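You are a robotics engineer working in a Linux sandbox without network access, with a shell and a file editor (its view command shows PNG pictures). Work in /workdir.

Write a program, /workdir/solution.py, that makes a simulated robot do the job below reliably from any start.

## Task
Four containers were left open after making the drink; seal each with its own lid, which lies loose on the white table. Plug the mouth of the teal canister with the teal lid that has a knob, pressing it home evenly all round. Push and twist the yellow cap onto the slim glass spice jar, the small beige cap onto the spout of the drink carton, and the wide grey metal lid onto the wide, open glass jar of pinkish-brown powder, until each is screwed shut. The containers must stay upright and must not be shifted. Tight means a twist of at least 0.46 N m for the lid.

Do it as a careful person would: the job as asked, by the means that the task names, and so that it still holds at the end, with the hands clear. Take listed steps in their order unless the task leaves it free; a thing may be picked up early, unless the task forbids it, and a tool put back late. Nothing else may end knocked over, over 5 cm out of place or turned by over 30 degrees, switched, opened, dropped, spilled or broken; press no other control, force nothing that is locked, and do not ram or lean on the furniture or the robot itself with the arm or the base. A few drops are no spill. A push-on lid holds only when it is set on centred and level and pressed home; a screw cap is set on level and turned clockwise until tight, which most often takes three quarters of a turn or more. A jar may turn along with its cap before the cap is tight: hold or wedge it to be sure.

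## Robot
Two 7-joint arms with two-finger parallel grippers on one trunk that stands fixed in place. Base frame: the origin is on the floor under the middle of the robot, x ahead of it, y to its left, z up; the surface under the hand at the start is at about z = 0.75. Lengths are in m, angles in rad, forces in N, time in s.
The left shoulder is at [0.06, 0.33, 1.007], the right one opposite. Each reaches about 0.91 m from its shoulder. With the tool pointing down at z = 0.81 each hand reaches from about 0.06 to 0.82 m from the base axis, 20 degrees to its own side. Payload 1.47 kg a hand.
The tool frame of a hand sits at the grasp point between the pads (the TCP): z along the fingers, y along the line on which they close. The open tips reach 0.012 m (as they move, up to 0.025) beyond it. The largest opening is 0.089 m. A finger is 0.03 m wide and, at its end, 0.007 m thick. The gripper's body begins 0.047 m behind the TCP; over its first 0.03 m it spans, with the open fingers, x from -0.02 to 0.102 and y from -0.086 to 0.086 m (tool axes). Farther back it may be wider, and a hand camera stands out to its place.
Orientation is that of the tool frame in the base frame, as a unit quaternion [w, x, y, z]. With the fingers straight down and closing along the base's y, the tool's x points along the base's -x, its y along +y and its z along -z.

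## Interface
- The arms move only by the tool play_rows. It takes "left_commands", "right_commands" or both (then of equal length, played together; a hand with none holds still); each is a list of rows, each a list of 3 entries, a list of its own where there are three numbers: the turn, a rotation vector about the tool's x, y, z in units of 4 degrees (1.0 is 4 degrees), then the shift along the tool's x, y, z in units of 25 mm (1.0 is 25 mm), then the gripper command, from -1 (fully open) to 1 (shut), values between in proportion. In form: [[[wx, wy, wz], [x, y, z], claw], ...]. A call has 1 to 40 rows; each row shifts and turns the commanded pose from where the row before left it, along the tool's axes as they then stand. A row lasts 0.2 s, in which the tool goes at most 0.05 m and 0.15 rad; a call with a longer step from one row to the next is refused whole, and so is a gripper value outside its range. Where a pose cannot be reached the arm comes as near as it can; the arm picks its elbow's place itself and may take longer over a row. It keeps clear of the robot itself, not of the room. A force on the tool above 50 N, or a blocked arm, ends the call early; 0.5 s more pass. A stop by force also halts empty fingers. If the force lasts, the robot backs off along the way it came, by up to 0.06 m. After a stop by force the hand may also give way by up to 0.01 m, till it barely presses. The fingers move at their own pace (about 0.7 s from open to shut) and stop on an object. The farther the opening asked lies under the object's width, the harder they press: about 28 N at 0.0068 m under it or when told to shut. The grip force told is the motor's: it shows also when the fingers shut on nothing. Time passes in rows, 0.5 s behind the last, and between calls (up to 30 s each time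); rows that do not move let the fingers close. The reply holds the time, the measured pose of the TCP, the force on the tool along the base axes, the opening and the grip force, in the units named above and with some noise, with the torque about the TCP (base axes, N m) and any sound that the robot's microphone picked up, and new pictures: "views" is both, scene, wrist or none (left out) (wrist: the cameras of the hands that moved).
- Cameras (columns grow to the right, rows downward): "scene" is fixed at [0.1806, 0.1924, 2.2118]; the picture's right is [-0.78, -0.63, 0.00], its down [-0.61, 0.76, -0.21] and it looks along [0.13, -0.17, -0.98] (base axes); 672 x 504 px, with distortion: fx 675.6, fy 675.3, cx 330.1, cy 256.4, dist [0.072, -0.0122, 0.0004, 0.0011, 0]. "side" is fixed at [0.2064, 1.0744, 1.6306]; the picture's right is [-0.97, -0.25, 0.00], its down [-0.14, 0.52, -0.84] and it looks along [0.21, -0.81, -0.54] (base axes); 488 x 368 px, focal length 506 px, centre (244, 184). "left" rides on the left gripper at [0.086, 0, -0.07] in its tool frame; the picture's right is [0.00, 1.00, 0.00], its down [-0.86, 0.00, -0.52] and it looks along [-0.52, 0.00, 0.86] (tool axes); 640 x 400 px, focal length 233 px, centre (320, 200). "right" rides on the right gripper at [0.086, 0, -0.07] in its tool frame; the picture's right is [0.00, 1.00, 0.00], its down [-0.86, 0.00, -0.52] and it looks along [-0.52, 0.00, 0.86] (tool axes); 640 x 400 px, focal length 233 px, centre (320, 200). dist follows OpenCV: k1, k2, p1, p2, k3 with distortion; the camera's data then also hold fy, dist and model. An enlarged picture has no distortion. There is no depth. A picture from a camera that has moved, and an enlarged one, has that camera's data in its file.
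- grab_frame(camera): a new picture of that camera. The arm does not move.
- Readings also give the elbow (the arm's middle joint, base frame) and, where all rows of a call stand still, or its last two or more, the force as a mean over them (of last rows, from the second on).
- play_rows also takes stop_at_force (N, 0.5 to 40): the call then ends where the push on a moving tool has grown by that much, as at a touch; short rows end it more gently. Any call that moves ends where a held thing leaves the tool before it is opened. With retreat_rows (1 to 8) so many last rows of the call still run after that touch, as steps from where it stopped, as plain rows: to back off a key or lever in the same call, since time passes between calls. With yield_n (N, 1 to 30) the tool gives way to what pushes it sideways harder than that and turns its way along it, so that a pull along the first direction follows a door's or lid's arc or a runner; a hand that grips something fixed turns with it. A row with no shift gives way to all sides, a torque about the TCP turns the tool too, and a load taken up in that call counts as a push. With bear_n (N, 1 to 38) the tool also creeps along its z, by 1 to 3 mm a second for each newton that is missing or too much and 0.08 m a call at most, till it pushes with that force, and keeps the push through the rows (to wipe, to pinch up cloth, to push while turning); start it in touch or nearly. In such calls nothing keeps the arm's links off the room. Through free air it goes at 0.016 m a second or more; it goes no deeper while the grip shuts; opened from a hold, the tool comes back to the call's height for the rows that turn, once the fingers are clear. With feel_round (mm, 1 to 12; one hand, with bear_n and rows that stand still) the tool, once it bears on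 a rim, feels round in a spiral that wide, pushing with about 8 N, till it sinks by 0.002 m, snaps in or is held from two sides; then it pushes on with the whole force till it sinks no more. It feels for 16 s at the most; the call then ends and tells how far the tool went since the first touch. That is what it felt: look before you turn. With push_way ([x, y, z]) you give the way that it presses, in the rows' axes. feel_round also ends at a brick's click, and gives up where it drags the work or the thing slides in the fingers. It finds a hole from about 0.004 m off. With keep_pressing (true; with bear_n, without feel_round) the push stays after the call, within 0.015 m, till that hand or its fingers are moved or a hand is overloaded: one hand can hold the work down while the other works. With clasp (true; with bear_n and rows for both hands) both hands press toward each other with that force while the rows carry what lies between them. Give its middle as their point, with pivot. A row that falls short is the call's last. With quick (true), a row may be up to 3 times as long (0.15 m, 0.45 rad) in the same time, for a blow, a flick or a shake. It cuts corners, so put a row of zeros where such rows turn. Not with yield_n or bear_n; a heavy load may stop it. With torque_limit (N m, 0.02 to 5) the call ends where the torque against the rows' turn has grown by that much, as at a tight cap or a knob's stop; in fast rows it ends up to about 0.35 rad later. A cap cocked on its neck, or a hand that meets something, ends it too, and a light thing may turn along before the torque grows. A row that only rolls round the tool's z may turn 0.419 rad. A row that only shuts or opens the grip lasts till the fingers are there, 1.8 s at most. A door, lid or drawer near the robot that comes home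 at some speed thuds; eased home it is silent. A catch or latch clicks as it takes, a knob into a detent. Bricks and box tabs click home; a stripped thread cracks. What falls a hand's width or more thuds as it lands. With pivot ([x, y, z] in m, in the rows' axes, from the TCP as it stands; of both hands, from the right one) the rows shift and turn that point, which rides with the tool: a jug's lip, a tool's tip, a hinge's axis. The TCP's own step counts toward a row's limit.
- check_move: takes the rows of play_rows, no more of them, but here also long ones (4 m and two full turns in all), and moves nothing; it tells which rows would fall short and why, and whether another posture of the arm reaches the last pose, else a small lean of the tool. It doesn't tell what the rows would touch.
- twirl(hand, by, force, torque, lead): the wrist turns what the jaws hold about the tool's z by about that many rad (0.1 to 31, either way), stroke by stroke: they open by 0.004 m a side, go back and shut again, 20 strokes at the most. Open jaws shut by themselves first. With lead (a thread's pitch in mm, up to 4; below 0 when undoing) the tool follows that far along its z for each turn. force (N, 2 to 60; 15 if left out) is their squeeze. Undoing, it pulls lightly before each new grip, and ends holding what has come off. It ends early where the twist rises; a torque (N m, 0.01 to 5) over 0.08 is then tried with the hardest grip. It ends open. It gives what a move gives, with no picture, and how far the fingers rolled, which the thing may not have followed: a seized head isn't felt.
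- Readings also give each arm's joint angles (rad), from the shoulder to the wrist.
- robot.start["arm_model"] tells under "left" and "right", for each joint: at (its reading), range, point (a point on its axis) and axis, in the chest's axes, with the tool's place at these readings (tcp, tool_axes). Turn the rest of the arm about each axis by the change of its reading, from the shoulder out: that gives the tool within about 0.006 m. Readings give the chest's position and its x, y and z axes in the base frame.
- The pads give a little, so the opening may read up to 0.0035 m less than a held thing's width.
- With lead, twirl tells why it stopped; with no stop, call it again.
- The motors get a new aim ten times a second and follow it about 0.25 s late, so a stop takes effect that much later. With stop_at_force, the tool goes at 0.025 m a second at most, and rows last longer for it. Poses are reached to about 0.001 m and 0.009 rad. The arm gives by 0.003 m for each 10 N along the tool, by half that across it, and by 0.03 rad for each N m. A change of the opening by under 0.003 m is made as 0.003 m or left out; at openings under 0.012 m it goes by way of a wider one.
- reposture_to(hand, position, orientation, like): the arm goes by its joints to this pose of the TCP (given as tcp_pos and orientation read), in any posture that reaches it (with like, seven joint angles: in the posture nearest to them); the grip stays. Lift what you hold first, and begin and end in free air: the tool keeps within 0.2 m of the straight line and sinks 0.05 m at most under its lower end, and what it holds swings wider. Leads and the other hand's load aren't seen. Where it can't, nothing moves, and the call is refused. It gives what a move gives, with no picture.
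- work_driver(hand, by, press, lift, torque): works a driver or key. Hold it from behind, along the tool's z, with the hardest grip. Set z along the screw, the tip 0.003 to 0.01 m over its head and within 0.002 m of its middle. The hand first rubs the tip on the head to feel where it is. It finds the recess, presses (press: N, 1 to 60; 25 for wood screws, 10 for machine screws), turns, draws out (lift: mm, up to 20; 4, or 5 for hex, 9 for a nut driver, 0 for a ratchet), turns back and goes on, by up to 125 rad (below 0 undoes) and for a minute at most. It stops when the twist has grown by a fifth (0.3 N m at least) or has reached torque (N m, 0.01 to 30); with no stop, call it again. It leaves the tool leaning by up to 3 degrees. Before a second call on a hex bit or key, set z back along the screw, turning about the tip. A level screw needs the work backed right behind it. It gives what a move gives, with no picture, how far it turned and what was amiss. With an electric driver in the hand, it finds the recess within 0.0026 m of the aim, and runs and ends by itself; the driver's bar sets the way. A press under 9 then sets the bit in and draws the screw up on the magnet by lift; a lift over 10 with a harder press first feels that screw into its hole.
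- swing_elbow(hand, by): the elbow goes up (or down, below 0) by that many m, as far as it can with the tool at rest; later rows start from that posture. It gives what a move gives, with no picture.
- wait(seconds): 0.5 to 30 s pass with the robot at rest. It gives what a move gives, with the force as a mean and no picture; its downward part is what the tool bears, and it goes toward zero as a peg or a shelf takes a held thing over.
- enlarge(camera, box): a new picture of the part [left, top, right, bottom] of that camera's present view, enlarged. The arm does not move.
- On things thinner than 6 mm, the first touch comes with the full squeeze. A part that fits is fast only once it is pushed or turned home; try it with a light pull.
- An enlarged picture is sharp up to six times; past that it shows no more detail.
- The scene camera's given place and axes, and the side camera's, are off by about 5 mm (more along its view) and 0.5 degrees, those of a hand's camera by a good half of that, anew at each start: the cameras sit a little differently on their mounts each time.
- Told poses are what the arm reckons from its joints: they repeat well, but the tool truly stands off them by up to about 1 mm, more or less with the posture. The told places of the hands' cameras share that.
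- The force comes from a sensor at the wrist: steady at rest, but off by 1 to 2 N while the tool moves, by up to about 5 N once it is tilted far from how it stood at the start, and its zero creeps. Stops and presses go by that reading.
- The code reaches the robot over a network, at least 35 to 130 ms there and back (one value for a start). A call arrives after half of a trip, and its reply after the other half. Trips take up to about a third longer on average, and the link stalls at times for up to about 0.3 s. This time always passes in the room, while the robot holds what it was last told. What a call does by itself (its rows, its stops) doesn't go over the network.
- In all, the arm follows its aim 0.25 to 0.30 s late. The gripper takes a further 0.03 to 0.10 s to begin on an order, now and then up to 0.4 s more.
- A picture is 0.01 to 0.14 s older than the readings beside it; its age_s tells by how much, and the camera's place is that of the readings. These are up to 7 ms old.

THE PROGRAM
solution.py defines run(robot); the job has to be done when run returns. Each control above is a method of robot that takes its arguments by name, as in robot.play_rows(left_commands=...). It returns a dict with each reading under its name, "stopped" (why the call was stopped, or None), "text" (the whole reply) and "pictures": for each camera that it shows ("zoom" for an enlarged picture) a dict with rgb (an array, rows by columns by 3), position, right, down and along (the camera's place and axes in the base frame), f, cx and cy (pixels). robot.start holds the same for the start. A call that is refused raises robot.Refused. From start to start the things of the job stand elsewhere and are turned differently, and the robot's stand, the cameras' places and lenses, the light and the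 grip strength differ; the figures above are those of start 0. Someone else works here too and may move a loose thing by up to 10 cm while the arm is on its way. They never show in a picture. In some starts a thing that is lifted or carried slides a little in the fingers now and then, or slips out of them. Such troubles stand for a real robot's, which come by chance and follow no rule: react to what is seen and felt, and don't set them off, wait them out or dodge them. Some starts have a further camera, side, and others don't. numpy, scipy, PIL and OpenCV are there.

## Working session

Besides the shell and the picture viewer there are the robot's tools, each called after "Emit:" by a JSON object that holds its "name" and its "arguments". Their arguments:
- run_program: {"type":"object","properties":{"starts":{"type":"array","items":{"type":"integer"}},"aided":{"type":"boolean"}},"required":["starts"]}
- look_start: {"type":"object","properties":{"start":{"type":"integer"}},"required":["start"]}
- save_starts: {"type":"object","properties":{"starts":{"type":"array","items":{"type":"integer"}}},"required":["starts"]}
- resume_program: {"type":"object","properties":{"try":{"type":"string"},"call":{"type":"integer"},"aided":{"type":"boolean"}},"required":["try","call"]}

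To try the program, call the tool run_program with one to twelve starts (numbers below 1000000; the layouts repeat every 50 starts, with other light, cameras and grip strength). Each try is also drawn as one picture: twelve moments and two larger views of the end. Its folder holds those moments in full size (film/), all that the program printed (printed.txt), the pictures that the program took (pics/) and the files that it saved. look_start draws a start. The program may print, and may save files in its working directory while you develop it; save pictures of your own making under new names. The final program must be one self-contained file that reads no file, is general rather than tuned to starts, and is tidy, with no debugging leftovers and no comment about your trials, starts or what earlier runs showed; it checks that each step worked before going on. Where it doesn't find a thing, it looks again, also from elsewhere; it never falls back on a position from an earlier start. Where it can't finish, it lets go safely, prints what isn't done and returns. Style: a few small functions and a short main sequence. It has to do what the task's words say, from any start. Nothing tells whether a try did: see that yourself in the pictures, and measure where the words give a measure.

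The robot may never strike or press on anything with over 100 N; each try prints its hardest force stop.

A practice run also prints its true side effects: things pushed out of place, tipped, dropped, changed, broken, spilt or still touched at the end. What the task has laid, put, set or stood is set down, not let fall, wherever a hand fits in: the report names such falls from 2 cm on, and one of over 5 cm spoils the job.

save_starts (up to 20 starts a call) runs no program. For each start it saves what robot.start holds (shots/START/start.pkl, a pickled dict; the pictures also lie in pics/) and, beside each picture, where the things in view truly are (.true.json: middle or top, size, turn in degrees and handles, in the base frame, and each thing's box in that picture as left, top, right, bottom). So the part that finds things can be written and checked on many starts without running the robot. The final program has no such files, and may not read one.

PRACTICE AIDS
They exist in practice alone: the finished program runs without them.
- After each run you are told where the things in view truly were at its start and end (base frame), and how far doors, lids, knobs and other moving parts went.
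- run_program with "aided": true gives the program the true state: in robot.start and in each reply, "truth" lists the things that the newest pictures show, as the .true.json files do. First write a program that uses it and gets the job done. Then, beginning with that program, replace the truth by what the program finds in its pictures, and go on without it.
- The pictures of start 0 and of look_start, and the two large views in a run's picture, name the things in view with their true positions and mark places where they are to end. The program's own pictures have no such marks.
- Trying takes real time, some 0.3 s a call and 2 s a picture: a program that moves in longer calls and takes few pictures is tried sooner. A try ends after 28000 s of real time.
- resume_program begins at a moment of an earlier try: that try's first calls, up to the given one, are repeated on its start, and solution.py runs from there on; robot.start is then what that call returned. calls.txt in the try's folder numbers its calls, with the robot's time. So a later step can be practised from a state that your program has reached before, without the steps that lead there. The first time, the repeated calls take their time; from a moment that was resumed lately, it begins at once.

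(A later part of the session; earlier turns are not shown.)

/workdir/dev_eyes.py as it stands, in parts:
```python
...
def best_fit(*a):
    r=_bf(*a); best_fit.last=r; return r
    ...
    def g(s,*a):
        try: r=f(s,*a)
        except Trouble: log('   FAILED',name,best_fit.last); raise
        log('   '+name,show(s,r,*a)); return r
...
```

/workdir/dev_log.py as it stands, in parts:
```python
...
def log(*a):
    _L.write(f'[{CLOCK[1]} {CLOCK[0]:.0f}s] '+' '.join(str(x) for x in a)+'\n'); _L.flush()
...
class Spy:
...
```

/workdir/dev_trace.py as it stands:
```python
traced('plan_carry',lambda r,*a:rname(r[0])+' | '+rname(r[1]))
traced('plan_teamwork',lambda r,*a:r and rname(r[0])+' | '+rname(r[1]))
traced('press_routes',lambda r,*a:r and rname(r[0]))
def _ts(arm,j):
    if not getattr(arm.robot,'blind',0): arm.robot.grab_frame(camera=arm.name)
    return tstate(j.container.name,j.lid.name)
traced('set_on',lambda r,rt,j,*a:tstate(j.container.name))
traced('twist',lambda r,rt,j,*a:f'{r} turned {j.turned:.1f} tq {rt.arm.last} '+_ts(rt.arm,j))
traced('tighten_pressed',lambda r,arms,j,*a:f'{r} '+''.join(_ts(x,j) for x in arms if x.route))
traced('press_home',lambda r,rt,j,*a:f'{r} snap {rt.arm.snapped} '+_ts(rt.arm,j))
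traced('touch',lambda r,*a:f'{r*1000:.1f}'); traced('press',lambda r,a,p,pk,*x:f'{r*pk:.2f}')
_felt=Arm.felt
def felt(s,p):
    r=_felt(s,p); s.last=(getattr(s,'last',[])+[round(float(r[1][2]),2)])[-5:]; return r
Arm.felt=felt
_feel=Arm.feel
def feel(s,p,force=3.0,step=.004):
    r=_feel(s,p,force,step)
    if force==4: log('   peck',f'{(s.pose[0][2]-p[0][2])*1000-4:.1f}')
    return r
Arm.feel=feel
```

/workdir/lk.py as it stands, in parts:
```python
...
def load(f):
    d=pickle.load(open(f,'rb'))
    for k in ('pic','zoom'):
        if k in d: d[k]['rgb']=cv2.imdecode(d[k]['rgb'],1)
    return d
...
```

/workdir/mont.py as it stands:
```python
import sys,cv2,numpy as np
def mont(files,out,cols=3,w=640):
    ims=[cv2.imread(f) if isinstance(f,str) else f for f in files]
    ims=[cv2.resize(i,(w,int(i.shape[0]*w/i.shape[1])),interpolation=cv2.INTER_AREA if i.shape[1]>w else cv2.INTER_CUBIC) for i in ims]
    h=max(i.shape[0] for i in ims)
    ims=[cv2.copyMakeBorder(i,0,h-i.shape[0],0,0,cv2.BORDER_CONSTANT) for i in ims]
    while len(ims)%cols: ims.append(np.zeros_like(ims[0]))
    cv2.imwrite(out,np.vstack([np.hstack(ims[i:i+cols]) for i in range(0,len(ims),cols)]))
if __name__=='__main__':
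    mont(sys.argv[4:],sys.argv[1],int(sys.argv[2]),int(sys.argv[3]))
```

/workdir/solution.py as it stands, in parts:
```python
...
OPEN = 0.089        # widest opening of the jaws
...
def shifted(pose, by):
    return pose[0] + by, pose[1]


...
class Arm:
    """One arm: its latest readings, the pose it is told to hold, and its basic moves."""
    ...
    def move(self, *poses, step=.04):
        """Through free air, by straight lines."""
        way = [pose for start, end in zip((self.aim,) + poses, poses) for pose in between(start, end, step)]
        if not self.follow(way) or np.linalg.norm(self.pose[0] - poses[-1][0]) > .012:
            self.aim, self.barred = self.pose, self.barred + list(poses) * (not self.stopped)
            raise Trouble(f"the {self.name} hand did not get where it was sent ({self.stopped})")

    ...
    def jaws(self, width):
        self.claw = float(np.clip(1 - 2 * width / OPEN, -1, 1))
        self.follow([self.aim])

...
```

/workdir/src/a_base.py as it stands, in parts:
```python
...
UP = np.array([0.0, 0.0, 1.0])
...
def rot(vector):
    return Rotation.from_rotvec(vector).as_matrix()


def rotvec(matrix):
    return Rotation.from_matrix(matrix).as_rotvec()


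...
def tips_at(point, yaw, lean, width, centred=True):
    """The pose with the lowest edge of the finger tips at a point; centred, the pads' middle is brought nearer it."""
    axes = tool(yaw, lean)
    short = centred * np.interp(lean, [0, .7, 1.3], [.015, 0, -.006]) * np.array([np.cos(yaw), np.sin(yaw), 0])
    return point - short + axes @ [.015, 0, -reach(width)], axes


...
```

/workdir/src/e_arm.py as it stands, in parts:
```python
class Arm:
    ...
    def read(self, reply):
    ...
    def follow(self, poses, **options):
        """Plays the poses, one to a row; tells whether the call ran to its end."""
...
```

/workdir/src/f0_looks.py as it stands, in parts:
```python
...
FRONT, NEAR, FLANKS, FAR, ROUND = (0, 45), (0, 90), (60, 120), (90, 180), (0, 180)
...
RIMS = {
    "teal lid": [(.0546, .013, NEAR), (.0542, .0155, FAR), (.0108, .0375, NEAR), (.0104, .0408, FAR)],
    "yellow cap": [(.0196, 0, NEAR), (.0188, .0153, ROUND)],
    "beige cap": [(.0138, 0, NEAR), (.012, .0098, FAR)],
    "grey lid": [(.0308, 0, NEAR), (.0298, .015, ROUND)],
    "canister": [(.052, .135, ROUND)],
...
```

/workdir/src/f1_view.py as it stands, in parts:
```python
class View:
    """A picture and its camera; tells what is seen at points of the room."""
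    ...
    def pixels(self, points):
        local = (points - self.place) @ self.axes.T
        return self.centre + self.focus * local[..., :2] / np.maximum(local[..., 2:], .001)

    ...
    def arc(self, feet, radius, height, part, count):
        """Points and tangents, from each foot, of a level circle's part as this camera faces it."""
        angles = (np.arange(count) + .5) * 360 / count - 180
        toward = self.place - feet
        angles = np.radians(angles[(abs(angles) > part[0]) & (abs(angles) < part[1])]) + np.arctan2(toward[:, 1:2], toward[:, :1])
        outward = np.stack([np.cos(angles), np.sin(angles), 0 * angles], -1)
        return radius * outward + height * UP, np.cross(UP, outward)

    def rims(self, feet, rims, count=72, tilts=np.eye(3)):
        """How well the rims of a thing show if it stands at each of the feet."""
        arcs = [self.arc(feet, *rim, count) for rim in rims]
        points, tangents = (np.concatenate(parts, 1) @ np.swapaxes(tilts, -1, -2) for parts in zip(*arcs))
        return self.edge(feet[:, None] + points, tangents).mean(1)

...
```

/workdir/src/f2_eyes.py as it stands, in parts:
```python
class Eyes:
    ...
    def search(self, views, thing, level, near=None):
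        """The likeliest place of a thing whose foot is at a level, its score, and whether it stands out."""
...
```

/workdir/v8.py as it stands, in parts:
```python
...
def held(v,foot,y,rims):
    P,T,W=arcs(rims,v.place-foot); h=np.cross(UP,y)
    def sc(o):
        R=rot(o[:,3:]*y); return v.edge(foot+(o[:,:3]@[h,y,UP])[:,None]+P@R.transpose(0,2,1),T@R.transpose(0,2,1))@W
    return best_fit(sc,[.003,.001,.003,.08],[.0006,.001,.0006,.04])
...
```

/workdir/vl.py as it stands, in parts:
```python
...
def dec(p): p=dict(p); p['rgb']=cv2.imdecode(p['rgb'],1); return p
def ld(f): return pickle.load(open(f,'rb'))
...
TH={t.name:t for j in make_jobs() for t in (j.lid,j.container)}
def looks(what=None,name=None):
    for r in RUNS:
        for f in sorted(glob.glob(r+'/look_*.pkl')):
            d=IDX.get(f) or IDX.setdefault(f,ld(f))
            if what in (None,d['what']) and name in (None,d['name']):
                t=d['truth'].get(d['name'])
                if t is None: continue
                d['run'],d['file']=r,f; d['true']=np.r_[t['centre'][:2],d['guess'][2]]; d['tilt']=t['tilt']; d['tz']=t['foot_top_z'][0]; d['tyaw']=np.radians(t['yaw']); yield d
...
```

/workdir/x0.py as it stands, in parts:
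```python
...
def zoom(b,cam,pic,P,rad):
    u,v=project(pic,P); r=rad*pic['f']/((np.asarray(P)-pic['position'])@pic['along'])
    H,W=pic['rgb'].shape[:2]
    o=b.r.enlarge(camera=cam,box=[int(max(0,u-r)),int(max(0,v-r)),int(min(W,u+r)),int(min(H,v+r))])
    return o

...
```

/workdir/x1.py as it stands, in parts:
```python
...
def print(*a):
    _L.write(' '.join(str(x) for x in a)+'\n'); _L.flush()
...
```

View /workdir/runs/041_start1/film.png

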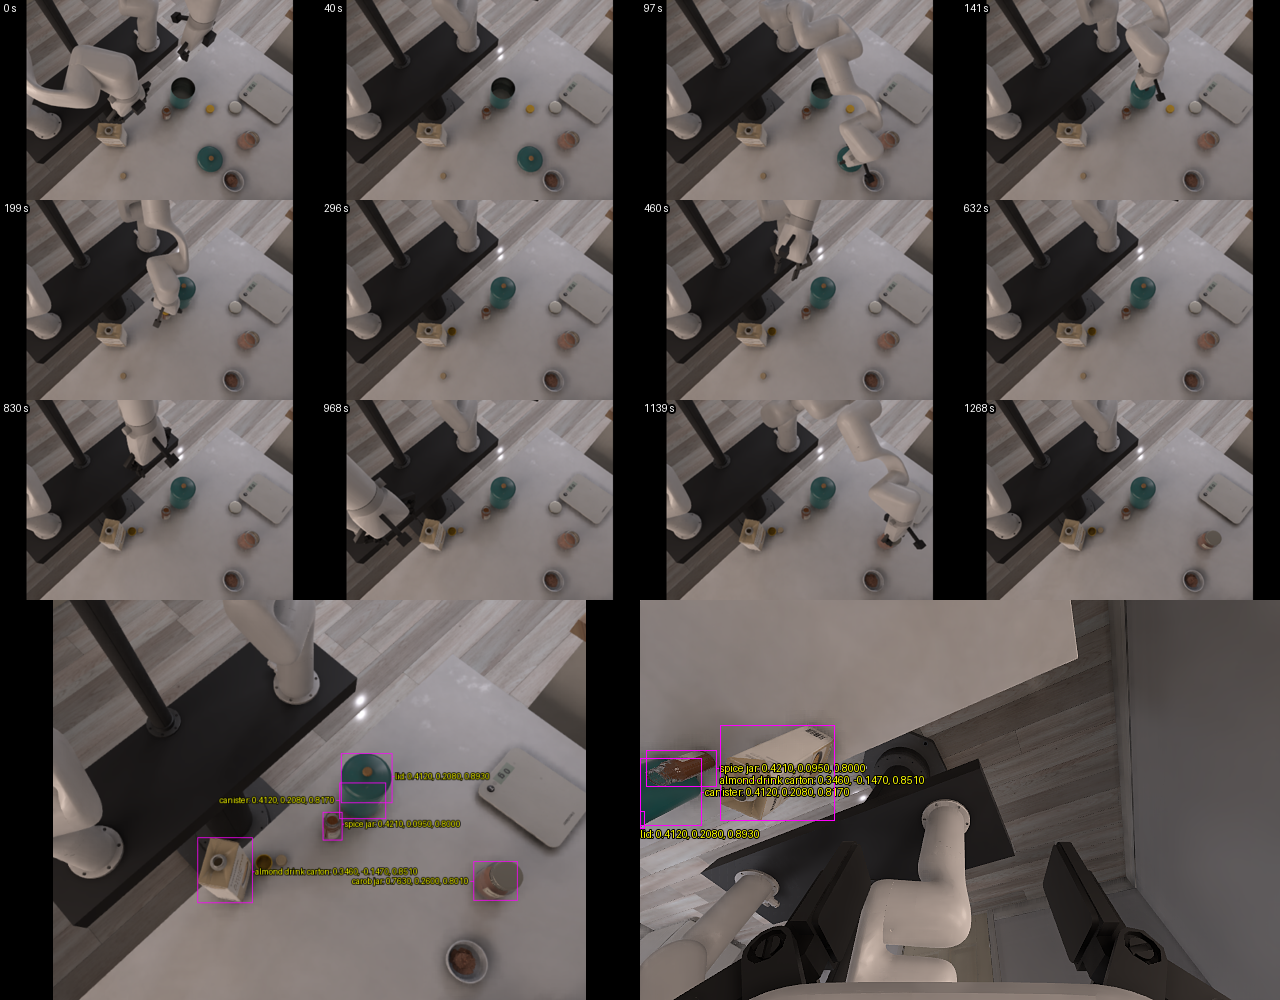

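```bash
cd /workdir; ls runs/041_start1/pics | grep zoom.png | tr '\n' ' '; echo; grep -n "in_hand\|peck" runs/041_start2/log.txt | cut -c1-120 | awk '/in_hand/{print;next}{printf "%s ",$NF}'; echo; grep -h in_hand runs/041_start{3,6,8,11}/log.txt | cut -d']' -f2-; cd runs/041_start1/pics; f=$(ls *zoom.png | sed -n '11p;13p;20p'); echo $f; cat 119_zoom.json | head -c 900; cd /workdir; python mont.py v/a.png 3 640 $(for x in $f; do echo runs/041_start1/pics/$x; done)
```

```text
004_zoom.png 012_zoom.png 052_zoom.png 055_zoom.png 066_zoom.png 067_zoom.png 077_zoom.png 106_zoom.png 108_zoom.png 118_zoom.png 119_zoom.png 152_zoom.png 153_zoom.png 215_zoom.png 262_zoom.png 308_zoom.png 354_zoom.png 400_zoom.png 420_zoom.png 422_zoom.png 431_zoom.png 432_zoom.png 509_zoom.png 510_zoom.png 518_zoom.png 527_zoom.png 529_zoom.png 571_zoom.png 573_zoom.png 624_zoom.png 626_zoom.png 652_zoom.png 654_zoom.png 692_zoom.png 694_zoom.png 719_zoom.png 721_zoom.png 757_zoom.png 759_zoom.png 768_zoom.png 769_zoom.png 815_zoom.png 
34:[54 110s]    in_hand [ 1.   0.2 -0.2 -1.7] 0.46 err [-0.1  1.8  0.4] tilt 0
-0.1 48:[97 176s]    in_hand [-0.7 -0.3  9.8 -6.1] 0.38 err [-1.3  0.1 -0. ] tilt 0
15.3 16.0 15.4 15.5 3.7 67:[205 348s]    in_hand [-0.2  1.1  0.  -1.6] 0.52 err [-2.7  2.2 -0.2] tilt 0
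6.9 7.1 7.3 7.2 7.0 7.5 7.3 76:[234 378s]    in_hand [-1.   0.4 -0.6  4.1] 0.52 err [-2.9  2.8 -1. ] tilt 0
10.7 10.7 10.6 10.8 10.6 10.8 10.4 10.5 11.6 11.5 11.6 11.7 11.3 11.5 11.2 11.3 11.4 11.2 11.1 11.2 11.0 11.2 11.3 11.4 11.3 11.3 11.1 11.0 11.2 11.0 11.0 11.2 11.4 121:[376 528s]    in_hand [-1.6  0.6  1.  -0.4] 0.68 err [0.7 0.3 0.4] tilt 0
4.0 146:[507 723s]    in_hand [ 2.1  0.1 -1.  -0.1] 0.52 err [-0.2  0.9 -1.1] tilt 1
1.4 
    in_hand [ 1.6  1.2 -2.2 -1.3] 0.39 err [-0.4  2.  -1.4] tilt 0
    in_hand [1.  0.7 0.  0. ] 0.41 err [-0.2  0.1  0.5] tilt 1
    in_hand [ 0.  -1.   0.  -0.3] 0.62 err [0.6 0.5 0. ] tilt 0
    in_hand [ 0.  -0.2 -1.4 -3.6] 0.45 err [ 0.7  0.6 -2.3] tilt 0
    in_hand [ 2.9 -0.4 -2.9 -1.6] 0.46 err [-1.3  0.1 -2.4] tilt 0
    in_hand [ 1.8  0.  -0.9 -2.4] 0.43 err [-0.5 -0.   0. ] tilt 0
    in_hand [-0.7 -0.3  0.2 -0.4] 0.57 err [-2.3  2.   1.3] tilt 0
    in_hand [-0.8  1.2 -1.  -3.3] 0.51 err [ 1.1  0.4 -2.4] tilt 1
    in_hand [ 0.   0.  -0.7 -1.3] 0.43 err [-0.2  0.2 -0.9] tilt 0
    in_hand [-1.6  0.4  0.2  4.3] 0.61 err [ 1.5 -1.4  0.4] tilt 1
    in_hand [-0.3 -0.9  0.8  3.1] 0.61 err [ 1.9 -1.3  0.1] tilt 0
    in_hand [ 1.8 -1.1 -2.4  2.3] 0.54 err [-0.7 -0.7 -0.9] tilt 0
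    in_hand [-0.5 -0.6  1.2  8. ] 0.53 err [1.4 0.8 1.7] tilt 0
    in_hand [ 1.4 -0.8 -1.  -1.4] 0.43 err [-1.   0.5 -1.3] tilt 0
    in_hand [-1.7 -0.4  5.2 -4.1] 0.42 err [-0.9 -0.6 -0.4] tilt 0
    in_hand [-1.6  0.4  0.8  0. ] 0.63 err [1.3 0.3 1. ] tilt 1
    in_hand [ 2.2 -0.4  0.3  4. ] 0.53 err [-0.9 -0.6 -3.3] tilt 5
119_zoom.png 153_zoom.png 422_zoom.png
{"position": [0.4435, 0.0428, 1.0726], "right": [-0.9384, -0.3457, 0.0063], "down": [-0.2932, 0.8054, 0.5151], "along": [-0.1831, 0.4815, -0.8571], "f": 600.5, "cx": 323.9, "cy": 61.9, "age_s": 0.026}
```

View /workdir/v/a.png

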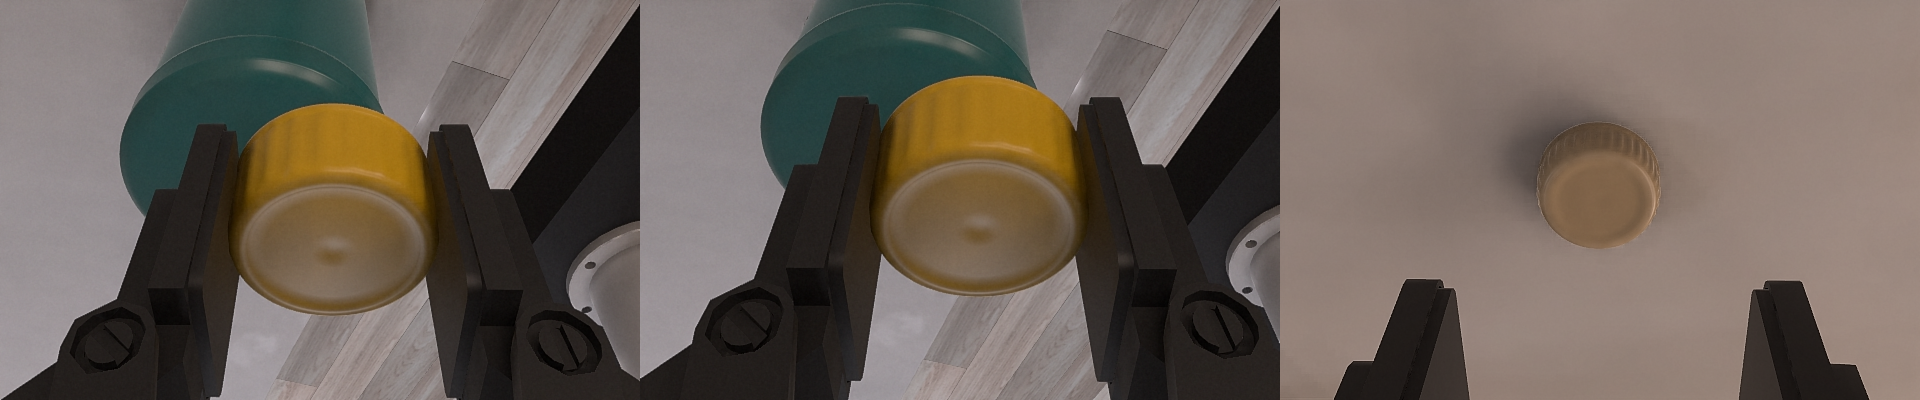

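```bash
cd /workdir
cat > dr.py <<'E'
import sys,glob,re,numpy as np
for d in sorted(glob.glob(f'/workdir/runs/{sys.argv[1]}_*')):
    o={}; out={}
    for l in open(d+'/log.txt'):
        m=re.search(r'(set_on|twist|tighten_pressed).*?(spic|cart|wide) \[ *(-?\d+) +(-?\d+)',l)
        if m: p=np.array([int(m[3]),int(m[4])]); o.setdefault(m[2],p); out.setdefault(m[2],[]).append(round(float(np.linalg.norm(p-o[m[2]])),1))
    print(d.split('_')[-1],{k:v[1:] for k,v in out.items()})
E
python dr.py 041; python - <<'E'
import glob,re
S={}
for f in glob.glob('/workdir/runs/0[34][0156]_*/log.txt'):
    pk=[]
    for l in open(f):
        if 'peck' in l: pk.append(float(l.split()[-1]))
        elif 'set_on' in l and pk: n=l.split('set_on')[1].split()[0]; S.setdefault(n,[]).append(f'{pk[-1]}'+(f'/{min(pk[:-1])}' if pk[1:] else '')); pk=[]
for n,a in S.items(): print(n,*a)
E
grep -n "plan_carry\|locate yellow" runs/041_start2/log.txt | head -4; sed -n '103,116p' runs/041_start2/calls.txt | cut -c1-110; python mont.py v/a.png 4 480 runs/041_start1/pics/{432,509,262,573}_zoom.png
```

```text
start1 {'spic': [], 'cart': [1.0], 'wide': [1.4, 1.4]}
start11 {'spic': [2.0, 6.4], 'cart': [1.0, 1.4], 'wide': [5.4, 3.2]}
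start2 {'spic': [1.0, 1.0], 'cart': [1.0, 1.0], 'wide': [3.6, 1.0]}
start3 {'spic': [4.2, 5.7], 'cart': [1.4, 1.0], 'wide': [6.3, 7.3]}
start6 {'spic': [4.1, 3.2], 'cart': [1.4, 3.0], 'wide': [5.7, 2.0]}
start8 {'spic': [4.2, 3.6], 'cart': [0.0, 1.0], 'wide': [10.0, 7.2]}
cani 1.6 0.2 0.8 -1.6 0.1 0.0 -1.3 1.0 2.2 1.5 -0.8 1.0 -0.1 -2.3 -0.6 2.5 1.0 -0.6
spic 2.6 2.1 2.7 2.1 1.6 2.8 -0.3/10.6 1.2 1.8 3.5/14.1 7.5/8.4 2.0 3.7/15.3 2.6 3.2 2.2 1.7/12.8 3.8/14.9
cart 3.2 2.6/7.2 3.5/7.2 3.1/7.4 3.7 3.2 3.7/8.2 3.2 3.1 2.9 4.2 2.5/6.8 4.0/6.9 3.0 3.3 3.0 2.3 5.1
wide 3.4/11.7 2.6 3.1 3.2/7.8 2.4/10.5 3.6 3.9 3.3 2.3 0.2/8.8 5.3/10.1 2.7 2.5 3.8 3.0 1.9 4.0 2.8 1.8/10.0 1.4 2.4/10.0 3.2 3.1 2.5 3.6 4.0 5.9/15.0
canister 2.7/15.9 0.6 3.1 1.3
spice 0.2/11.0 2.7/13.9 0.0/13.8 3.3
carton 2.5 2.4 2.2 3.2
30:[38 69s] plan_carry l y330 l0 s0.0 1.0 | l y300 l0 s0.0 1.0
44:[81 154s] plan_carry l y280 l0 s0.0 1.0 | l y20 l0 s1.4 1.6
45:[85 160s]    locate yellow cap [-1.1  1.5] 0.54
46:[87 162s]    locate yellow cap [-1.1  1.4] 0.53
103 183.3 s play_rows
104 184.1 s play_rows
105 184.9 s play_rows
106 186.3 s play_rows
107 187.1 s play_rows
108 187.9 s play_rows
109 188.7 s play_rows
110 190.1 s play_rows
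111 190.9 s play_rows
112 191.7 s play_rows
113 192.5 s play_rows
114 194.0 s play_rows
115 194.8 s play_rows
116 195.6 s play_rows
```

View /workdir/v/a.png

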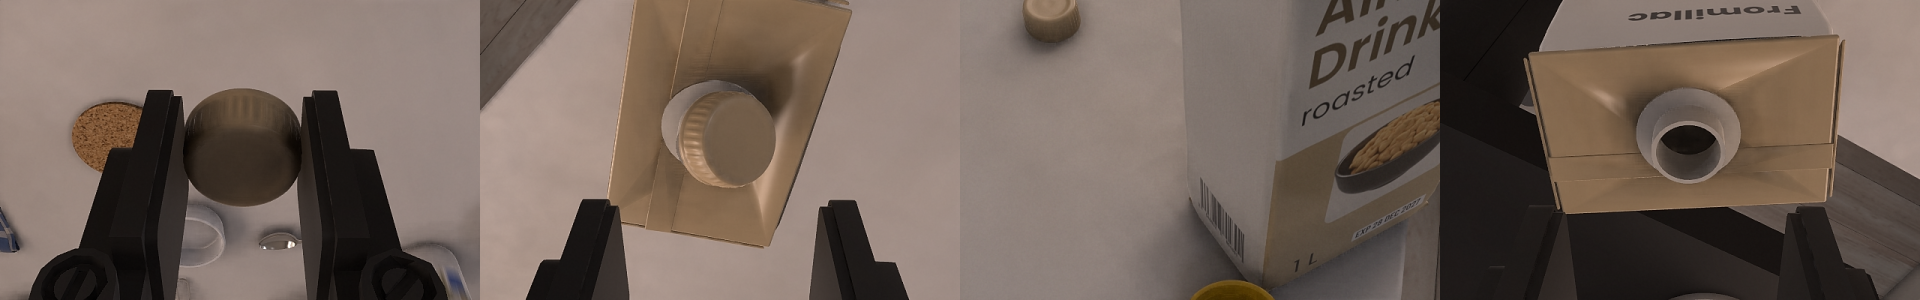

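```bash
cd /workdir; cat > v18.py <<'E'
from vl import *
import json,re,os
# held-lid cases: (name, view, pose, foot guess, true foot)
def cases():
    CAL=ld('cal.pkl')
    for d in looks('held'):
        t=np.array(d['truth'][d['name']]['centre'])-UP*TH[d['name']].height/2; f=d['pose'][0]+d['pose'][1]@d['foot']
        if d['tilt']<20 and np.linalg.norm(t-f)<.02: yield d['file'][14:],d['name'],dec(d['zoom']),d['pose'][1]@CAL[d['run'],d['arm']],d['pose'],f,t,d['tilt']
    for r in sorted(glob.glob('runs/041_*')):
        L=open(r+'/log.txt').read().split('\n'); cal=[np.array(re.findall(r'-?[\d.]+',l.split('calibrate')[1])[:3],float)/1000 for l in L if 'calibrate' in l]
        Z=sorted(glob.glob(r+'/pics/*zoom.png')); k=-1; prev=None
        for l in L:
            if 'plan_carry' in l: arm=l.split()[3]; lean=float(l.split()[5][1:])
            if re.search(r'calibrate|locate|in_hand',l) or ('fit_yaw' in l and 'locate' in prev): k+=1
            if 'locate' in l and ('cap' in l or 'lid' in l): n=' '.join(l.split('locate')[1].split()[:2])
            prev=l
            if 'in_hand' in l:
                x=np.array(re.findall(r'-?[\d.]+',l.split('in_hand')[1]),float); j=json.load(open(Z[k][:-3]+'json')); pic={a:np.array(b) for a,b in j.items()}; pic['rgb']=cv2.imread(Z[k])[...,::-1]
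                if not -10<j['cy']<400 or abs(j['cx']-320)>25: continue
                j0=json.load(open(f"{r}/pics/000_{dict(l='left',r='right')[arm]}.json")); C0=np.array([j0[a] for a in('right','down','along')]).T
                R=np.array([j[a] for a in('right','down','along')]).T@np.array([[0,1,0],[-.857,0,-.515],[-.515,0,.857]]); R=rot(rotvec(R)); p=pic['position']-R@[.086,0,-.07]
                lid=TH[n]; g=tips_at(UP*lid.grip_height,0,lean,lid.grip); f=p+R@(-g[0]@g[1]); y=R[:,1]; W=np.array([np.cross(y,UP),y,UP])
                yield Z[k][5:],n,pic,R@cal[arm=='r'],(p,R),f,f+x[:3]@W/1000-x[5:8]/1000,x[8]
if __name__=='__main__': C=list(cases()); pickle.dump(C,open('/tmp/held.pkl','wb')); print(len(C),[c[0][4:]+c[1][0] for c in C if c[0][:3]=='041'])
E
python v18.py; cat > v19.py <<'E'
from vl import *
C=ld('/tmp/held.pkl'); ims=[]
for name,n,pic,off,pose,f,t,tilt in C:
    if name.startswith(('041_start1/pics/119','041_start1/pics/432','041_start2/pics/1','041_start11/pics/0')) and n!='teal lid' and len(ims)<3 or name.startswith('041_start1/pics/432'):
        v=View(pic,off); im=cv2.resize(pic['rgb'][:,120:520,::-1],None,fx=1.2,fy=1.2)
        for r in RIMS[n]:
            for p in v.pixels(t+v.arc(t[None],*r,48)[0][0]): cv2.circle(im,(int((p[0]-120)*1.2+.5),int(p[1]*1.2+.5)),1,(0,0,255),-1)
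        ims.append(im); print(name,(t-f)*1000,v.rims(t[None],RIMS[n]))
cv2.imwrite('v/a.png',np.hstack(ims))
E
python v19.py
```

```text
102 ['start1/pics/067_zoom.pngt', 'start1/pics/119_zoom.pngy', 'start1/pics/153_zoom.pngy', 'start1/pics/432_zoom.pngb', 'start1/pics/769_zoom.pngg', 'start11/pics/036_zoom.pngt', 'start11/pics/089_zoom.pngy', 'start11/pics/217_zoom.pngb', 'start11/pics/330_zoom.pngg', 'start2/pics/067_zoom.pngt', 'start2/pics/118_zoom.pngy', 'start2/pics/417_zoom.pngb', 'start2/pics/553_zoom.pngg', 'start3/pics/036_zoom.pngt', 'start3/pics/087_zoom.pngy', 'start3/pics/198_zoom.pngb', 'start3/pics/301_zoom.pngg', 'start6/pics/037_zoom.pngt', 'start6/pics/092_zoom.pngy', 'start6/pics/320_zoom.pngg', 'start8/pics/035_zoom.pngt', 'start8/pics/088_zoom.pngy', 'start8/pics/119_zoom.pngy', 'start8/pics/227_zoom.pngb', 'start8/pics/346_zoom.pngg']
041_start1/pics/119_zoom.png [ 1.12 -1.76  3.99] [0.14]
041_start1/pics/432_zoom.png [ 0.75  0.11 -0.1 ] [0.35]
041_start11/pics/089_zoom.png [2.64 0.7  5.6 ] [0.31]
```

View /workdir/v/a.png

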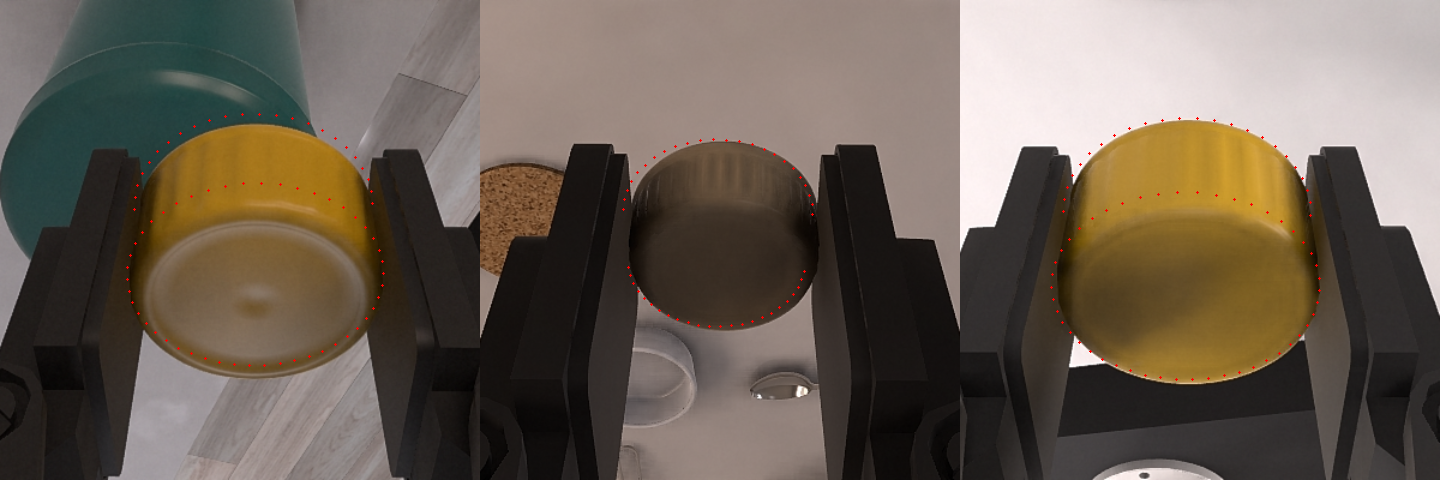

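```bash
cd /workdir; cat > v20.py <<'E'
from vl import *
C=ld('/tmp/held.pkl'); RIMS['yellow cap']=[(.0196,0,NEAR),(.0188,.0153,FAR)]
for mm,pz,pt in eval(sys.argv[1]):
  S={}
  for name,n,pic,off,pose,f,t,tilt in C:
    v=View(pic,off,pic['f']*mm/1000/np.linalg.norm(f-pic['position'])); y=pose[1][:,1]; h=np.cross(y,UP); ray=f+UP*TH[n].height/2-v.place; ray/=np.linalg.norm(ray); W=np.array([np.cross(ray,y),y,ray])
    def sc(by): return v.rims(f+by[:,:3]@W,RIMS[n],48,rot(by[:,3:]*y))-pz*np.minimum(np.abs(by[:,:3]@W[:,2]),.004)-pt*np.minimum(np.abs(by[:,3]),.1)
    by,s=best_fit(sc,[.009,.0012,.009,.15],[.0006,.0006,.0015,.05]); e=f+by[:3]@W-t
    S.setdefault(n,[]).append([e@h*1000,e[2]*1000,abs(by[3]*57)-tilt,s])
  print(mm,pz,pt)
  for n,a in S.items(): a=np.array(a); print('  ',n,len(a),a.mean(0),a.std(0),np.abs(a[:,:3]).max(0),a[:,3].min().round(2))
E
python v20.py "[(.4,10,.17)]" & python v20.py "[(.55,10,.3)]" > /tmp/o2; wait; cat /tmp/o2
```

```text
0.4 10 0.17
   teal lid 22 [ 0.62 -0.85  0.41  0.38] [1.8  1.16 1.31 0.05] [5.76 4.36 2.82] 0.23
   yellow cap 27 [ 0.3  -0.29  2.64  0.6 ] [2.75 1.37 2.12 0.04] [12.61  5.69  8.19] 0.47
   beige cap 25 [-0.85 -0.28  1.17  0.6 ] [1.6  1.44 2.6  0.06] [ 4.48  4.81 10.33] 0.47
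   grey lid 28 [-0.16 -1.3   1.28  0.54] [1.22 1.54 2.82 0.03] [2.91 4.08 7.66] 0.45
0.55 10 0.3
   teal lid 22 [ 0.61 -0.83  0.38  0.41] [1.82 1.07 1.28 0.05] [5.91 4.31 2.82] 0.24
   yellow cap 27 [ 0.14 -0.17  1.39  0.59] [2.94 1.47 2.5  0.04] [12.61  5.69  8.73] 0.53
   beige cap 25 [-0.64 -0.6   0.39  0.57] [1.74 2.03 1.81 0.07] [4.53 6.23 7.37] 0.42
   grey lid 28 [-0.23 -1.21  1.11  0.56] [1.28 1.5  2.96 0.03] [2.95 3.98 8.02] 0.47
```

```bash
cd /workdir; cat > v21.py <<'E'
from vl import *
C=ld('/tmp/held.pkl'); RIMS['yellow cap']=[(.0196,0,NEAR),(.0188,.0153,FAR)]; S={}
for name,n,pic,off,pose,f,t,tilt in C[int(sys.argv[1])::2]:
    v=View(pic,off,pic['f']*.00035/np.linalg.norm(f-pic['position'])); y=pose[1][:,1]; h=np.cross(y,UP); ray=f+UP*TH[n].height/2-v.place; ray/=-ray[2]; W=np.array([h,y,ray])
    def sc(by): return v.rims(f+by[:,:3]@W,RIMS[n],48,rot(by[:,3:]*y))
    row=[(t-f)@h*1000,(t-f)[2]*1000,tilt]
    for sp in ([.012,.0012,0,0],[.012,.0012,.009,0],[.012,.0012,.009,.15]):
        by,s=best_fit(sc,sp,[.0007,.0006,.0015,.05]); e=f+by[:3]@W-t; row+=[by[0]*1000,-by[2]*1000,by[3]*57,e@h*1000,s*100]
    S.setdefault(n,[]).append(row)
pickle.dump(S,open('/tmp/s%s.pkl'%sys.argv[1],'wb'))
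E
python v21.py 0 & python v21.py 1; wait; cat > v22.py <<'E'
from vl import *
A,B=ld('/tmp/s0.pkl'),ld('/tmp/s1.pkl'); np.set_printoptions(precision=0,linewidth=200,formatter={'float':lambda x:'%.0f'%x})
for n in A:
    a=np.array(A[n]+B.get(n,[])); calm=(np.abs(a[:,1])<2.5)&(a[:,2]<3); c=a[calm]
    print(n,len(c),'H0 x %.1f %.1f err %.1f %.1f| H1 z %.1f %.1f err %.1f %.1f| H2 tilt %.1f %.1f'%(*[x for k in (3,6,9,11,15) for x in (c[:,k].mean(),c[:,k].std())],),'gain1',np.sort(c[:,12]-c[:,7])[-3:],'gain2',np.sort(c[:,17]-c[:,12])[-3:],'min',c[:,7].min().round())
    for r in a[~calm]: print('    true',r[:3],'H0',r[[3,6,7]],'H1',r[[8,9,11,12]],'H2',r[13:])
E
python v22.py
```

```text
teal lid 17 H0 x -0.9 1.4 err -1.3 1.6| H1 z -1.0 1.2 err -0.4 1.0| H2 tilt -1.1 0.5 gain1 [6 8 8] gain2 [4 4 5] min 29.0
    true [0 -0 3] H0 [-2 -2 36] H1 [-2 -1 -2 37] H2 [-2 -1 0 -2 37]
    true [-1 0 6] H0 [-1 1 18] H1 [-1 5 -4 21] H2 [4 -1 -6 6 24]
    true [1 -1 3] H0 [1 1 25] H1 [0 -3 2 33] H2 [1 -2 -2 3 35]
    true [-1 -1 4] H0 [-0 1 24] H1 [-1 -1 2 27] H2 [5 -3 -8 9 29]
    true [-0 0 4] H0 [-3 -3 26] H1 [-3 -5 1 33] H2 [-2 -4 -1 2 36]
beige cap 23 H0 x -0.8 1.7 err -1.1 1.6| H1 z -0.6 2.0 err -0.7 1.6| H2 tilt 0.2 4.3 gain1 [6 8 9] gain2 [2 4 4] min 47.0
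    true [-0 -3 1] H0 [-6 -6 40] H1 [-5 -7 1 49] H2 [-5 -3 6 -2 52]
    true [1 -3 0] H0 [-1 -2 69] H1 [-1 -1 -1 72] H2 [-1 -1 1 -1 73]
yellow cap 19 H0 x -0.5 0.8 err -0.8 1.1| H1 z 0.4 1.2 err -0.9 0.8| H2 tilt -0.5 5.5 gain1 [8 8 8] gain2 [4 4 5] min 49.0
    true [-1 4 0] H0 [6 7 35] H1 [3 5 -1 57] H2 [3 4 -3 -0 61]
    true [1 -0 3] H0 [-1 -2 60] H1 [-1 0 -2 60] H2 [-1 -1 3 -2 61]
    true [-2 4 0] H0 [2 4 52] H1 [4 5 1 55] H2 [5 4 -5 3 61]
    true [1 -3 2] H0 [-0 -1 54] H1 [0 -5 -0 47] H2 [-0 8 -8 -1 55]
    true [0 7 0] H0 [5 5 35] H1 [8 9 -2 56] H2 [8 8 -4 -0 60]
    true [-9 6 0] H0 [3 11 51] H1 [5 5 8 55] H2 [5 4 -4 9 62]
    true [-2 6 0] H0 [7 9 39] H1 [4 6 0 59] H2 [4 4 -4 2 64]
    true [-2 10 0] H0 [5 7 35] H1 [9 10 1 58] H2 [9 9 -4 2 67]
grey lid 25 H0 x -0.4 1.1 err -0.7 0.8| H1 z -1.4 0.9 err -0.1 1.3| H2 tilt -0.5 3.2 gain1 [21 23 25] gain2 [11 11 11] min 33.0
    true [2 -3 6] H0 [-0 -2 30] H1 [2 -5 -1 49] H2 [2 -5 -5 -1 58]
    true [-2 -2 9] H0 [-3 -2 31] H1 [-3 -2 -0 41] H2 [-3 -4 -8 1 49]
    true [1 4 5] H0 [2 1 31] H1 [2 -2 1 43] H2 [2 -1 4 1 56]
```

```bash
cd /workdir; cat sm2.py; grep -A22 "press_routes" runs/041_start8/log.txt | cut -c1-150; grep "set_on wide\|twist.*wide" runs/041_start8/log.txt | cut -c1-170
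```

```text
import sys,glob,re
res={}
for d in sorted(sum((glob.glob(f'/workdir/runs/{a}_*') for a in sys.argv[1:]),[])):
    txt=open(d+'/log.txt').read(); 
    if 'left the tool' in txt and d.endswith(('12','15')): continue
    rel0=None; ly=-90
    for l in txt.split('\n'):
        l=re.sub(r'^\[\d+ \d+s\] *','',l)
        m=re.match(r'plan_carry \w y(\d+) .*\| \w y(\d+)',l)
        if m: dy=int(m[2])-int(m[1])
        m=re.match(r'TROUBLE.*grey \[.*\] y(-?\d+)',l)
        if m: ly=int(m[1])
        m=re.match(r'set_on (\w+) .* y(-?\d+)',l)
        if m: name=m[1]; rel0=(ly if name=='wide' else -90)+dy-int(m[2]); row=[]; res.setdefault(name,[]).append((d[14:],row))
        m=re.match(r'(twist|tighten_pressed).* rel (\d+)',l)
        if m and rel0 is not None:
            t=re.search(r'(\S+)\] \w{4} \[',l); row.append(f"{(rel0-int(m[2]))%360}"+(f':{t[1]}' if t else 'P'))
for n,r in res.items():
    if n!='cani': print(n,' | '.join(a.replace('_start','/')[1:]+' '+' '.join(b) for a,b in r))
[376 546s] press_routes l y-40 l0 s0.1 0.7
[385 562s] touch -0.8
[390 575s] press -0.04
[396 582s] touch -1.0
[401 594s] press -0.01
[407 601s] touch -0.9
[412 614s] press 0.02
[413 614s] tighten_pressed False wide [880 232 801] y-78 t0 grey [880 232 849] y-31 t0 rel 47.0
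[416 622s] plan_teamwork None
[416 622s] TROUBLE grey lid False the grey lid is on, but did not prove to be tight
[332 465s] set_on wide [874 236 802] y38 t0
[371 538s] twist False turned 6.2 tq [0.07, 0.1, 0.04, 0.11, 0.1] wide [884 237 801] y-64 t0 grey [884 237 849] y-7 t0 rel 57.0
```

```bash
cd /workdir; python sm2.py 036 040 041; grep -h "press_routes" runs/041_*/log.txt runs/040_*/log.txt | cut -d']' -f2 | tr '\n' ';'
```

```text
spic 36/0 245:0.08 264:0.66 | 36/10 241:0.08 255:0.58 | 36/12 243:0.02 256:0.57 | 36/13 243:0.08 256:0.56 | 36/22 243:0.08 257:0.58 | 36/24 243:0.04 257:0.59 | 36/26 242:0.09 250P | 36/29 241:0.0 251:[0.53 | 36/30 245:0.04 258:0.57 | 36/4 243:0.09 257:0.58 | 36/59 244:0.09 251P | 36/65 162:0.25 186P | 41/1  | 41/11 279:0.08 297:0.58 | 41/2 311:0.03 324:[0.61 | 41/3 245:0.04 259:[0.63 | 41/6 242:0.07 256:0.54 | 41/8 244:-0.05 257:[0.55
cart 36/0 250:0.15 270:0.6 | 36/10 253:0.2 266:0.54 | 36/12 244:0.13 | 36/13 249:0.12 271:0.59 | 36/22 253:0.19 270:0.54 | 36/24 252:0.13 270:0.55 | 36/26 240:0.15 | 36/29 251:0.16 272:0.58 | 36/30 251:0.16 270:0.58 | 36/4 250:0.17 270:0.61 | 36/59 249:0.15 266:0.22 | 36/65 250:0.16 270:0.71 | 41/1 196:0.03 | 41/11 253:0.12 273:0.58 | 41/2 61:0.16 82:0.61 | 41/3 250:0.15 269:0.57 | 41/6 249:0.13 270:0.6 | 41/8 252:0.12 274:0.57
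wide 36/0 244:0.13 256P | 36/10 245:0.15 256P | 36/12 246:0.13 256P | 36/13 246:0.16 257P | 36/22 245:0.15 257P | 36/24 247:0.1 256P | 36/26 245:0.17 256P | 36/29 250:-0.07 257P | 36/30 247:0.15 257P | 36/4 245:0.19 255P | 36/59 246:0.14 257P | 36/65 258:0.2 268P | 40/24 249:0.07 258P | 40/29 249:0.08 255P | 40/30 248:0.13 256P | 40/59 248:0.08 257P | 40/65 243:0.16 250P | 41/1 249:0.08 258P | 41/11 248:0.12 255P | 41/2 267:0.06 276P | 41/3 248:0.12 257P | 41/6 245:0.01 257P | 41/8 245:0.1 255P
 press_routes l y-65 l0 s0.3 1.0; press_routes l y-65 l0 s0.3 0.9; press_routes l y-65 l0 s0.3 1.0; press_routes l y-50 l0 s0.3 0.9; press_routes l y-40 l0 s0.3 0.9; press_routes l y-40 l0 s0.1 0.7; press_routes l y-45 l0 s0.3 0.9; press_routes l y-20 l0 s0.1 0.1; press_routes l y75 l0 s0.3 1.0; press_routes l y40 l0 s0.3 0.9; press_routes l y50 l0 s0.3 1.0;
```

```bash
cd /workdir; cat dbg.sh; sed -n '86,98p' runs/041_start2/calls.txt | tr '\n' ';'; cat > dbg.sh <<'E'
cd /workdir; cat src/[a-h]*.py dev_log.py dev_trace.py dev_eyes.py dev_dbg.py $1 > solution.py; echo "ONLY=[]" >> solution.py; python -c "import ast;ast.parse(open('/workdir/solution.py').read())"
E
cat > dev_dbg.py <<'E'
def mk(robot):
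    robot=Spy(robot); return robot,[Arm(robot,'left'),Arm(robot,'right')]
def rel(a,n):
    a.robot.grab_frame(camera=a.name); t=TRUTH[n]; return f"{np.round((np.array(t['centre'])-a.pose[0])@a.pose[1]*1000,1)} z{t['centre'][2]} t{t['tilt']} w{a.width} F{a.load[0]}"
E
cat > d1.py <<'E'
def run(robot):
    robot,(a,b)=mk(robot); n='yellow cap'; a.claw=1-2*a.width/OPEN
    log('before',rel(a,n)); a.jaws(0); log('shut',rel(a,n))
    for i in range(3): a.move(shifted(a.pose,UP*.03)); log('up',rel(a,n))
E
sh dbg.sh d1.py
```

```text
cd /workdir; cat src/a_base.py src/b_model.py src/c_things.py src/d_plan.py src/e_arm.py src/g_steps.py dev_log.py dev_aided.py dev_trace.py > solution.py
cat >> solution.py <<'F'
def mk(robot):
    import pickle as P
    if 'arm_model' not in robot.start: 
        pass
    return [Arm(robot,'left'),Arm(robot,'right')]
def snap(robot,*cams):
    for c in cams:
        cv2.imwrite(f'dbg_{c}.png',robot.grab_frame(camera=c)['pictures'][c]['rgb'][...,::-1])
F
cat $1 >> solution.py
86 161.8 s play_rows;87 161.9 s enlarge;88 162.8 s play_rows;89 163.6 s play_rows;90 164.4 s play_rows;91 166.3 s play_rows;92 168.1 s play_rows;93 170.7 s play_rows;94 173.6 s reposture_to;95 175.8 s play_rows;96 175.8 s enlarge;97 176.0 s enlarge;98 177.6 s play_rows;
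```

Emit:
{"name": "resume_program", "arguments": {"try": "041_start2", "call": 91, "aided": true}}

```text
start 2: the program ran to its end; ended at 171 s after 9 calls; force stops 0; side effects: cinnamon/cap is still touched; picture: runs/042_start2/film.png
truly, at the start (base frame, m): canister middle [0.361, -0.186, 0.817], turned -3.0 degrees; spice jar middle [0.593, 0.155, 0.8], turned 2.0 degrees; almond drink carton middle [0.335, -0.072, 0.851], turned 89.0 degrees; carob jar middle [0.764, 0.221, 0.801], turned -25.0 degrees; lid middle [0.424, -0.28, 0.755], turned -90.0 degrees; lid middle [0.494, 0.22, 0.759], turned -90.0 degrees
truly, at the end (base frame, m): canister middle [0.361, -0.186, 0.817], turned -3.0 degrees; spice jar middle [0.593, 0.155, 0.8], turned 2.0 degrees; almond drink carton middle [0.335, -0.072, 0.851], turned 89.0 degrees; carob jar middle [0.764, 0.221, 0.801], turned -25.0 degrees; lid middle [0.492, 0.221, 0.848], turned -90.0 degrees; lid middle [0.574, 0.31, 0.757], turned -90.0 degrees; kitchen scale tare button middle [0.622, 0.441, 0.769], slid to -0.0 (shut 0.0, open 0.002); small dish middle [0.769, 0.04, 0.763], turned -90.0 degrees; kitchen scale middle [0.705, 0.5, 0.759], turned -87.0 degrees; lid middle [0.361, -0.186, 0.893], turned -120.0 degrees
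truly, parts that move: kitchen scale tare button slides from 0 (shut) to 2 (open) mm: -0 at the start, -0 to -0 on the way, -0 at the end; syrup bottle flip lid turns from 0 (shut) to 150 (open) degrees: -0 at the start, -0 to -0 on the way, -0 at the end
```

```bash
cd /workdir; cat runs/042_start2/log.txt; grep -n "yellow cap" -m4 runs/041_start{1,11}/log.txt | cut -c1-100 | head -0; cat > d1.py <<'E'
def run(robot):
    robot,(a,b)=mk(robot); n='yellow cap'; a.claw=1.
    log('at 93',rel(a,n))
    for i in range(3): a.follow([a.aim]*10); log('still',rel(a,n))
E
sh dbg.sh d1.py
```

```text
[1 0s] before [ 1.5 -0.5 17.4] z0.759 t0 w0.0568 F[ 0.4 -0.2  0.3]
[3 168s] shut [ 1.4 -0.5 17.4] z0.759 t0 w0.0393 F[ 0.  -0.4  0.3]
[5 169s] up [ 1.8 -0.7 17. ] z0.789 t0 w0.0393 F[ 0.2  0.  -0.5]
[7 170s] up [ 1.  -0.7 17.2] z0.818 t0 w0.0393 F[-0.1  0.4 -0.5]
[9 171s] up [ 1.2 -0.4 17.3] z0.848 t0 w0.0393 F[ 0.   0.2 -0.2]
```

Emit:
{"name": "resume_program", "arguments": {"try": "041_start2", "call": 93, "aided": true}}

```text
start 2: the program ran to its end; ended at 179 s after 7 calls; force stops 0; side effects: cinnamon/cap is still touched; picture: runs/043_start2/film.png
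truly, at the start (base frame, m): canister middle [0.361, -0.186, 0.817], turned -3.0 degrees; spice jar middle [0.593, 0.155, 0.8], turned 2.0 degrees; almond drink carton middle [0.335, -0.072, 0.851], turned 89.0 degrees; carob jar middle [0.764, 0.221, 0.801], turned -25.0 degrees; lid middle [0.424, -0.28, 0.755], turned -90.0 degrees; lid middle [0.494, 0.22, 0.759], turned -90.0 degrees
truly, at the end (base frame, m): canister middle [0.361, -0.186, 0.817], turned -3.0 degrees; spice jar middle [0.593, 0.155, 0.8], turned 2.0 degrees; almond drink carton middle [0.335, -0.072, 0.851], turned 89.0 degrees; carob jar middle [0.764, 0.221, 0.801], turned -25.0 degrees; lid middle [0.478, 0.251, 1.094], turned -85.0 degrees; lid middle [0.574, 0.31, 0.757], turned -90.0 degrees; lid middle [0.361, -0.186, 0.893], turned -120.0 degrees; kitchen scale tare button middle [0.622, 0.441, 0.769], slid to -0.0 (shut 0.0, open 0.002)
truly, parts that move: kitchen scale tare button slides from 0 (shut) to 2 (open) mm: -0 at the start, -0 to -0 on the way, -0 at the end
```

```bash
cd /workdir; cat runs/043_start2/log.txt
```

```text
[1 0s] at 93 [ 1.6 -0.2 15.9] z1.094 t1 w0.0389 F[-0.1  0.1 -0.5]
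[3 173s] still [ 1.2  0.1 15.8] z1.094 t1 w0.0389 F[-0.2 -0.1 -0.1]
[5 176s] still [ 1.2  0.1 15.8] z1.094 t1 w0.0389 F[-0.4  0.   0. ]
[7 179s] still [ 1.2  0.1 15.8] z1.094 t1 w0.0389 F[-0.3  0.   0. ]
```

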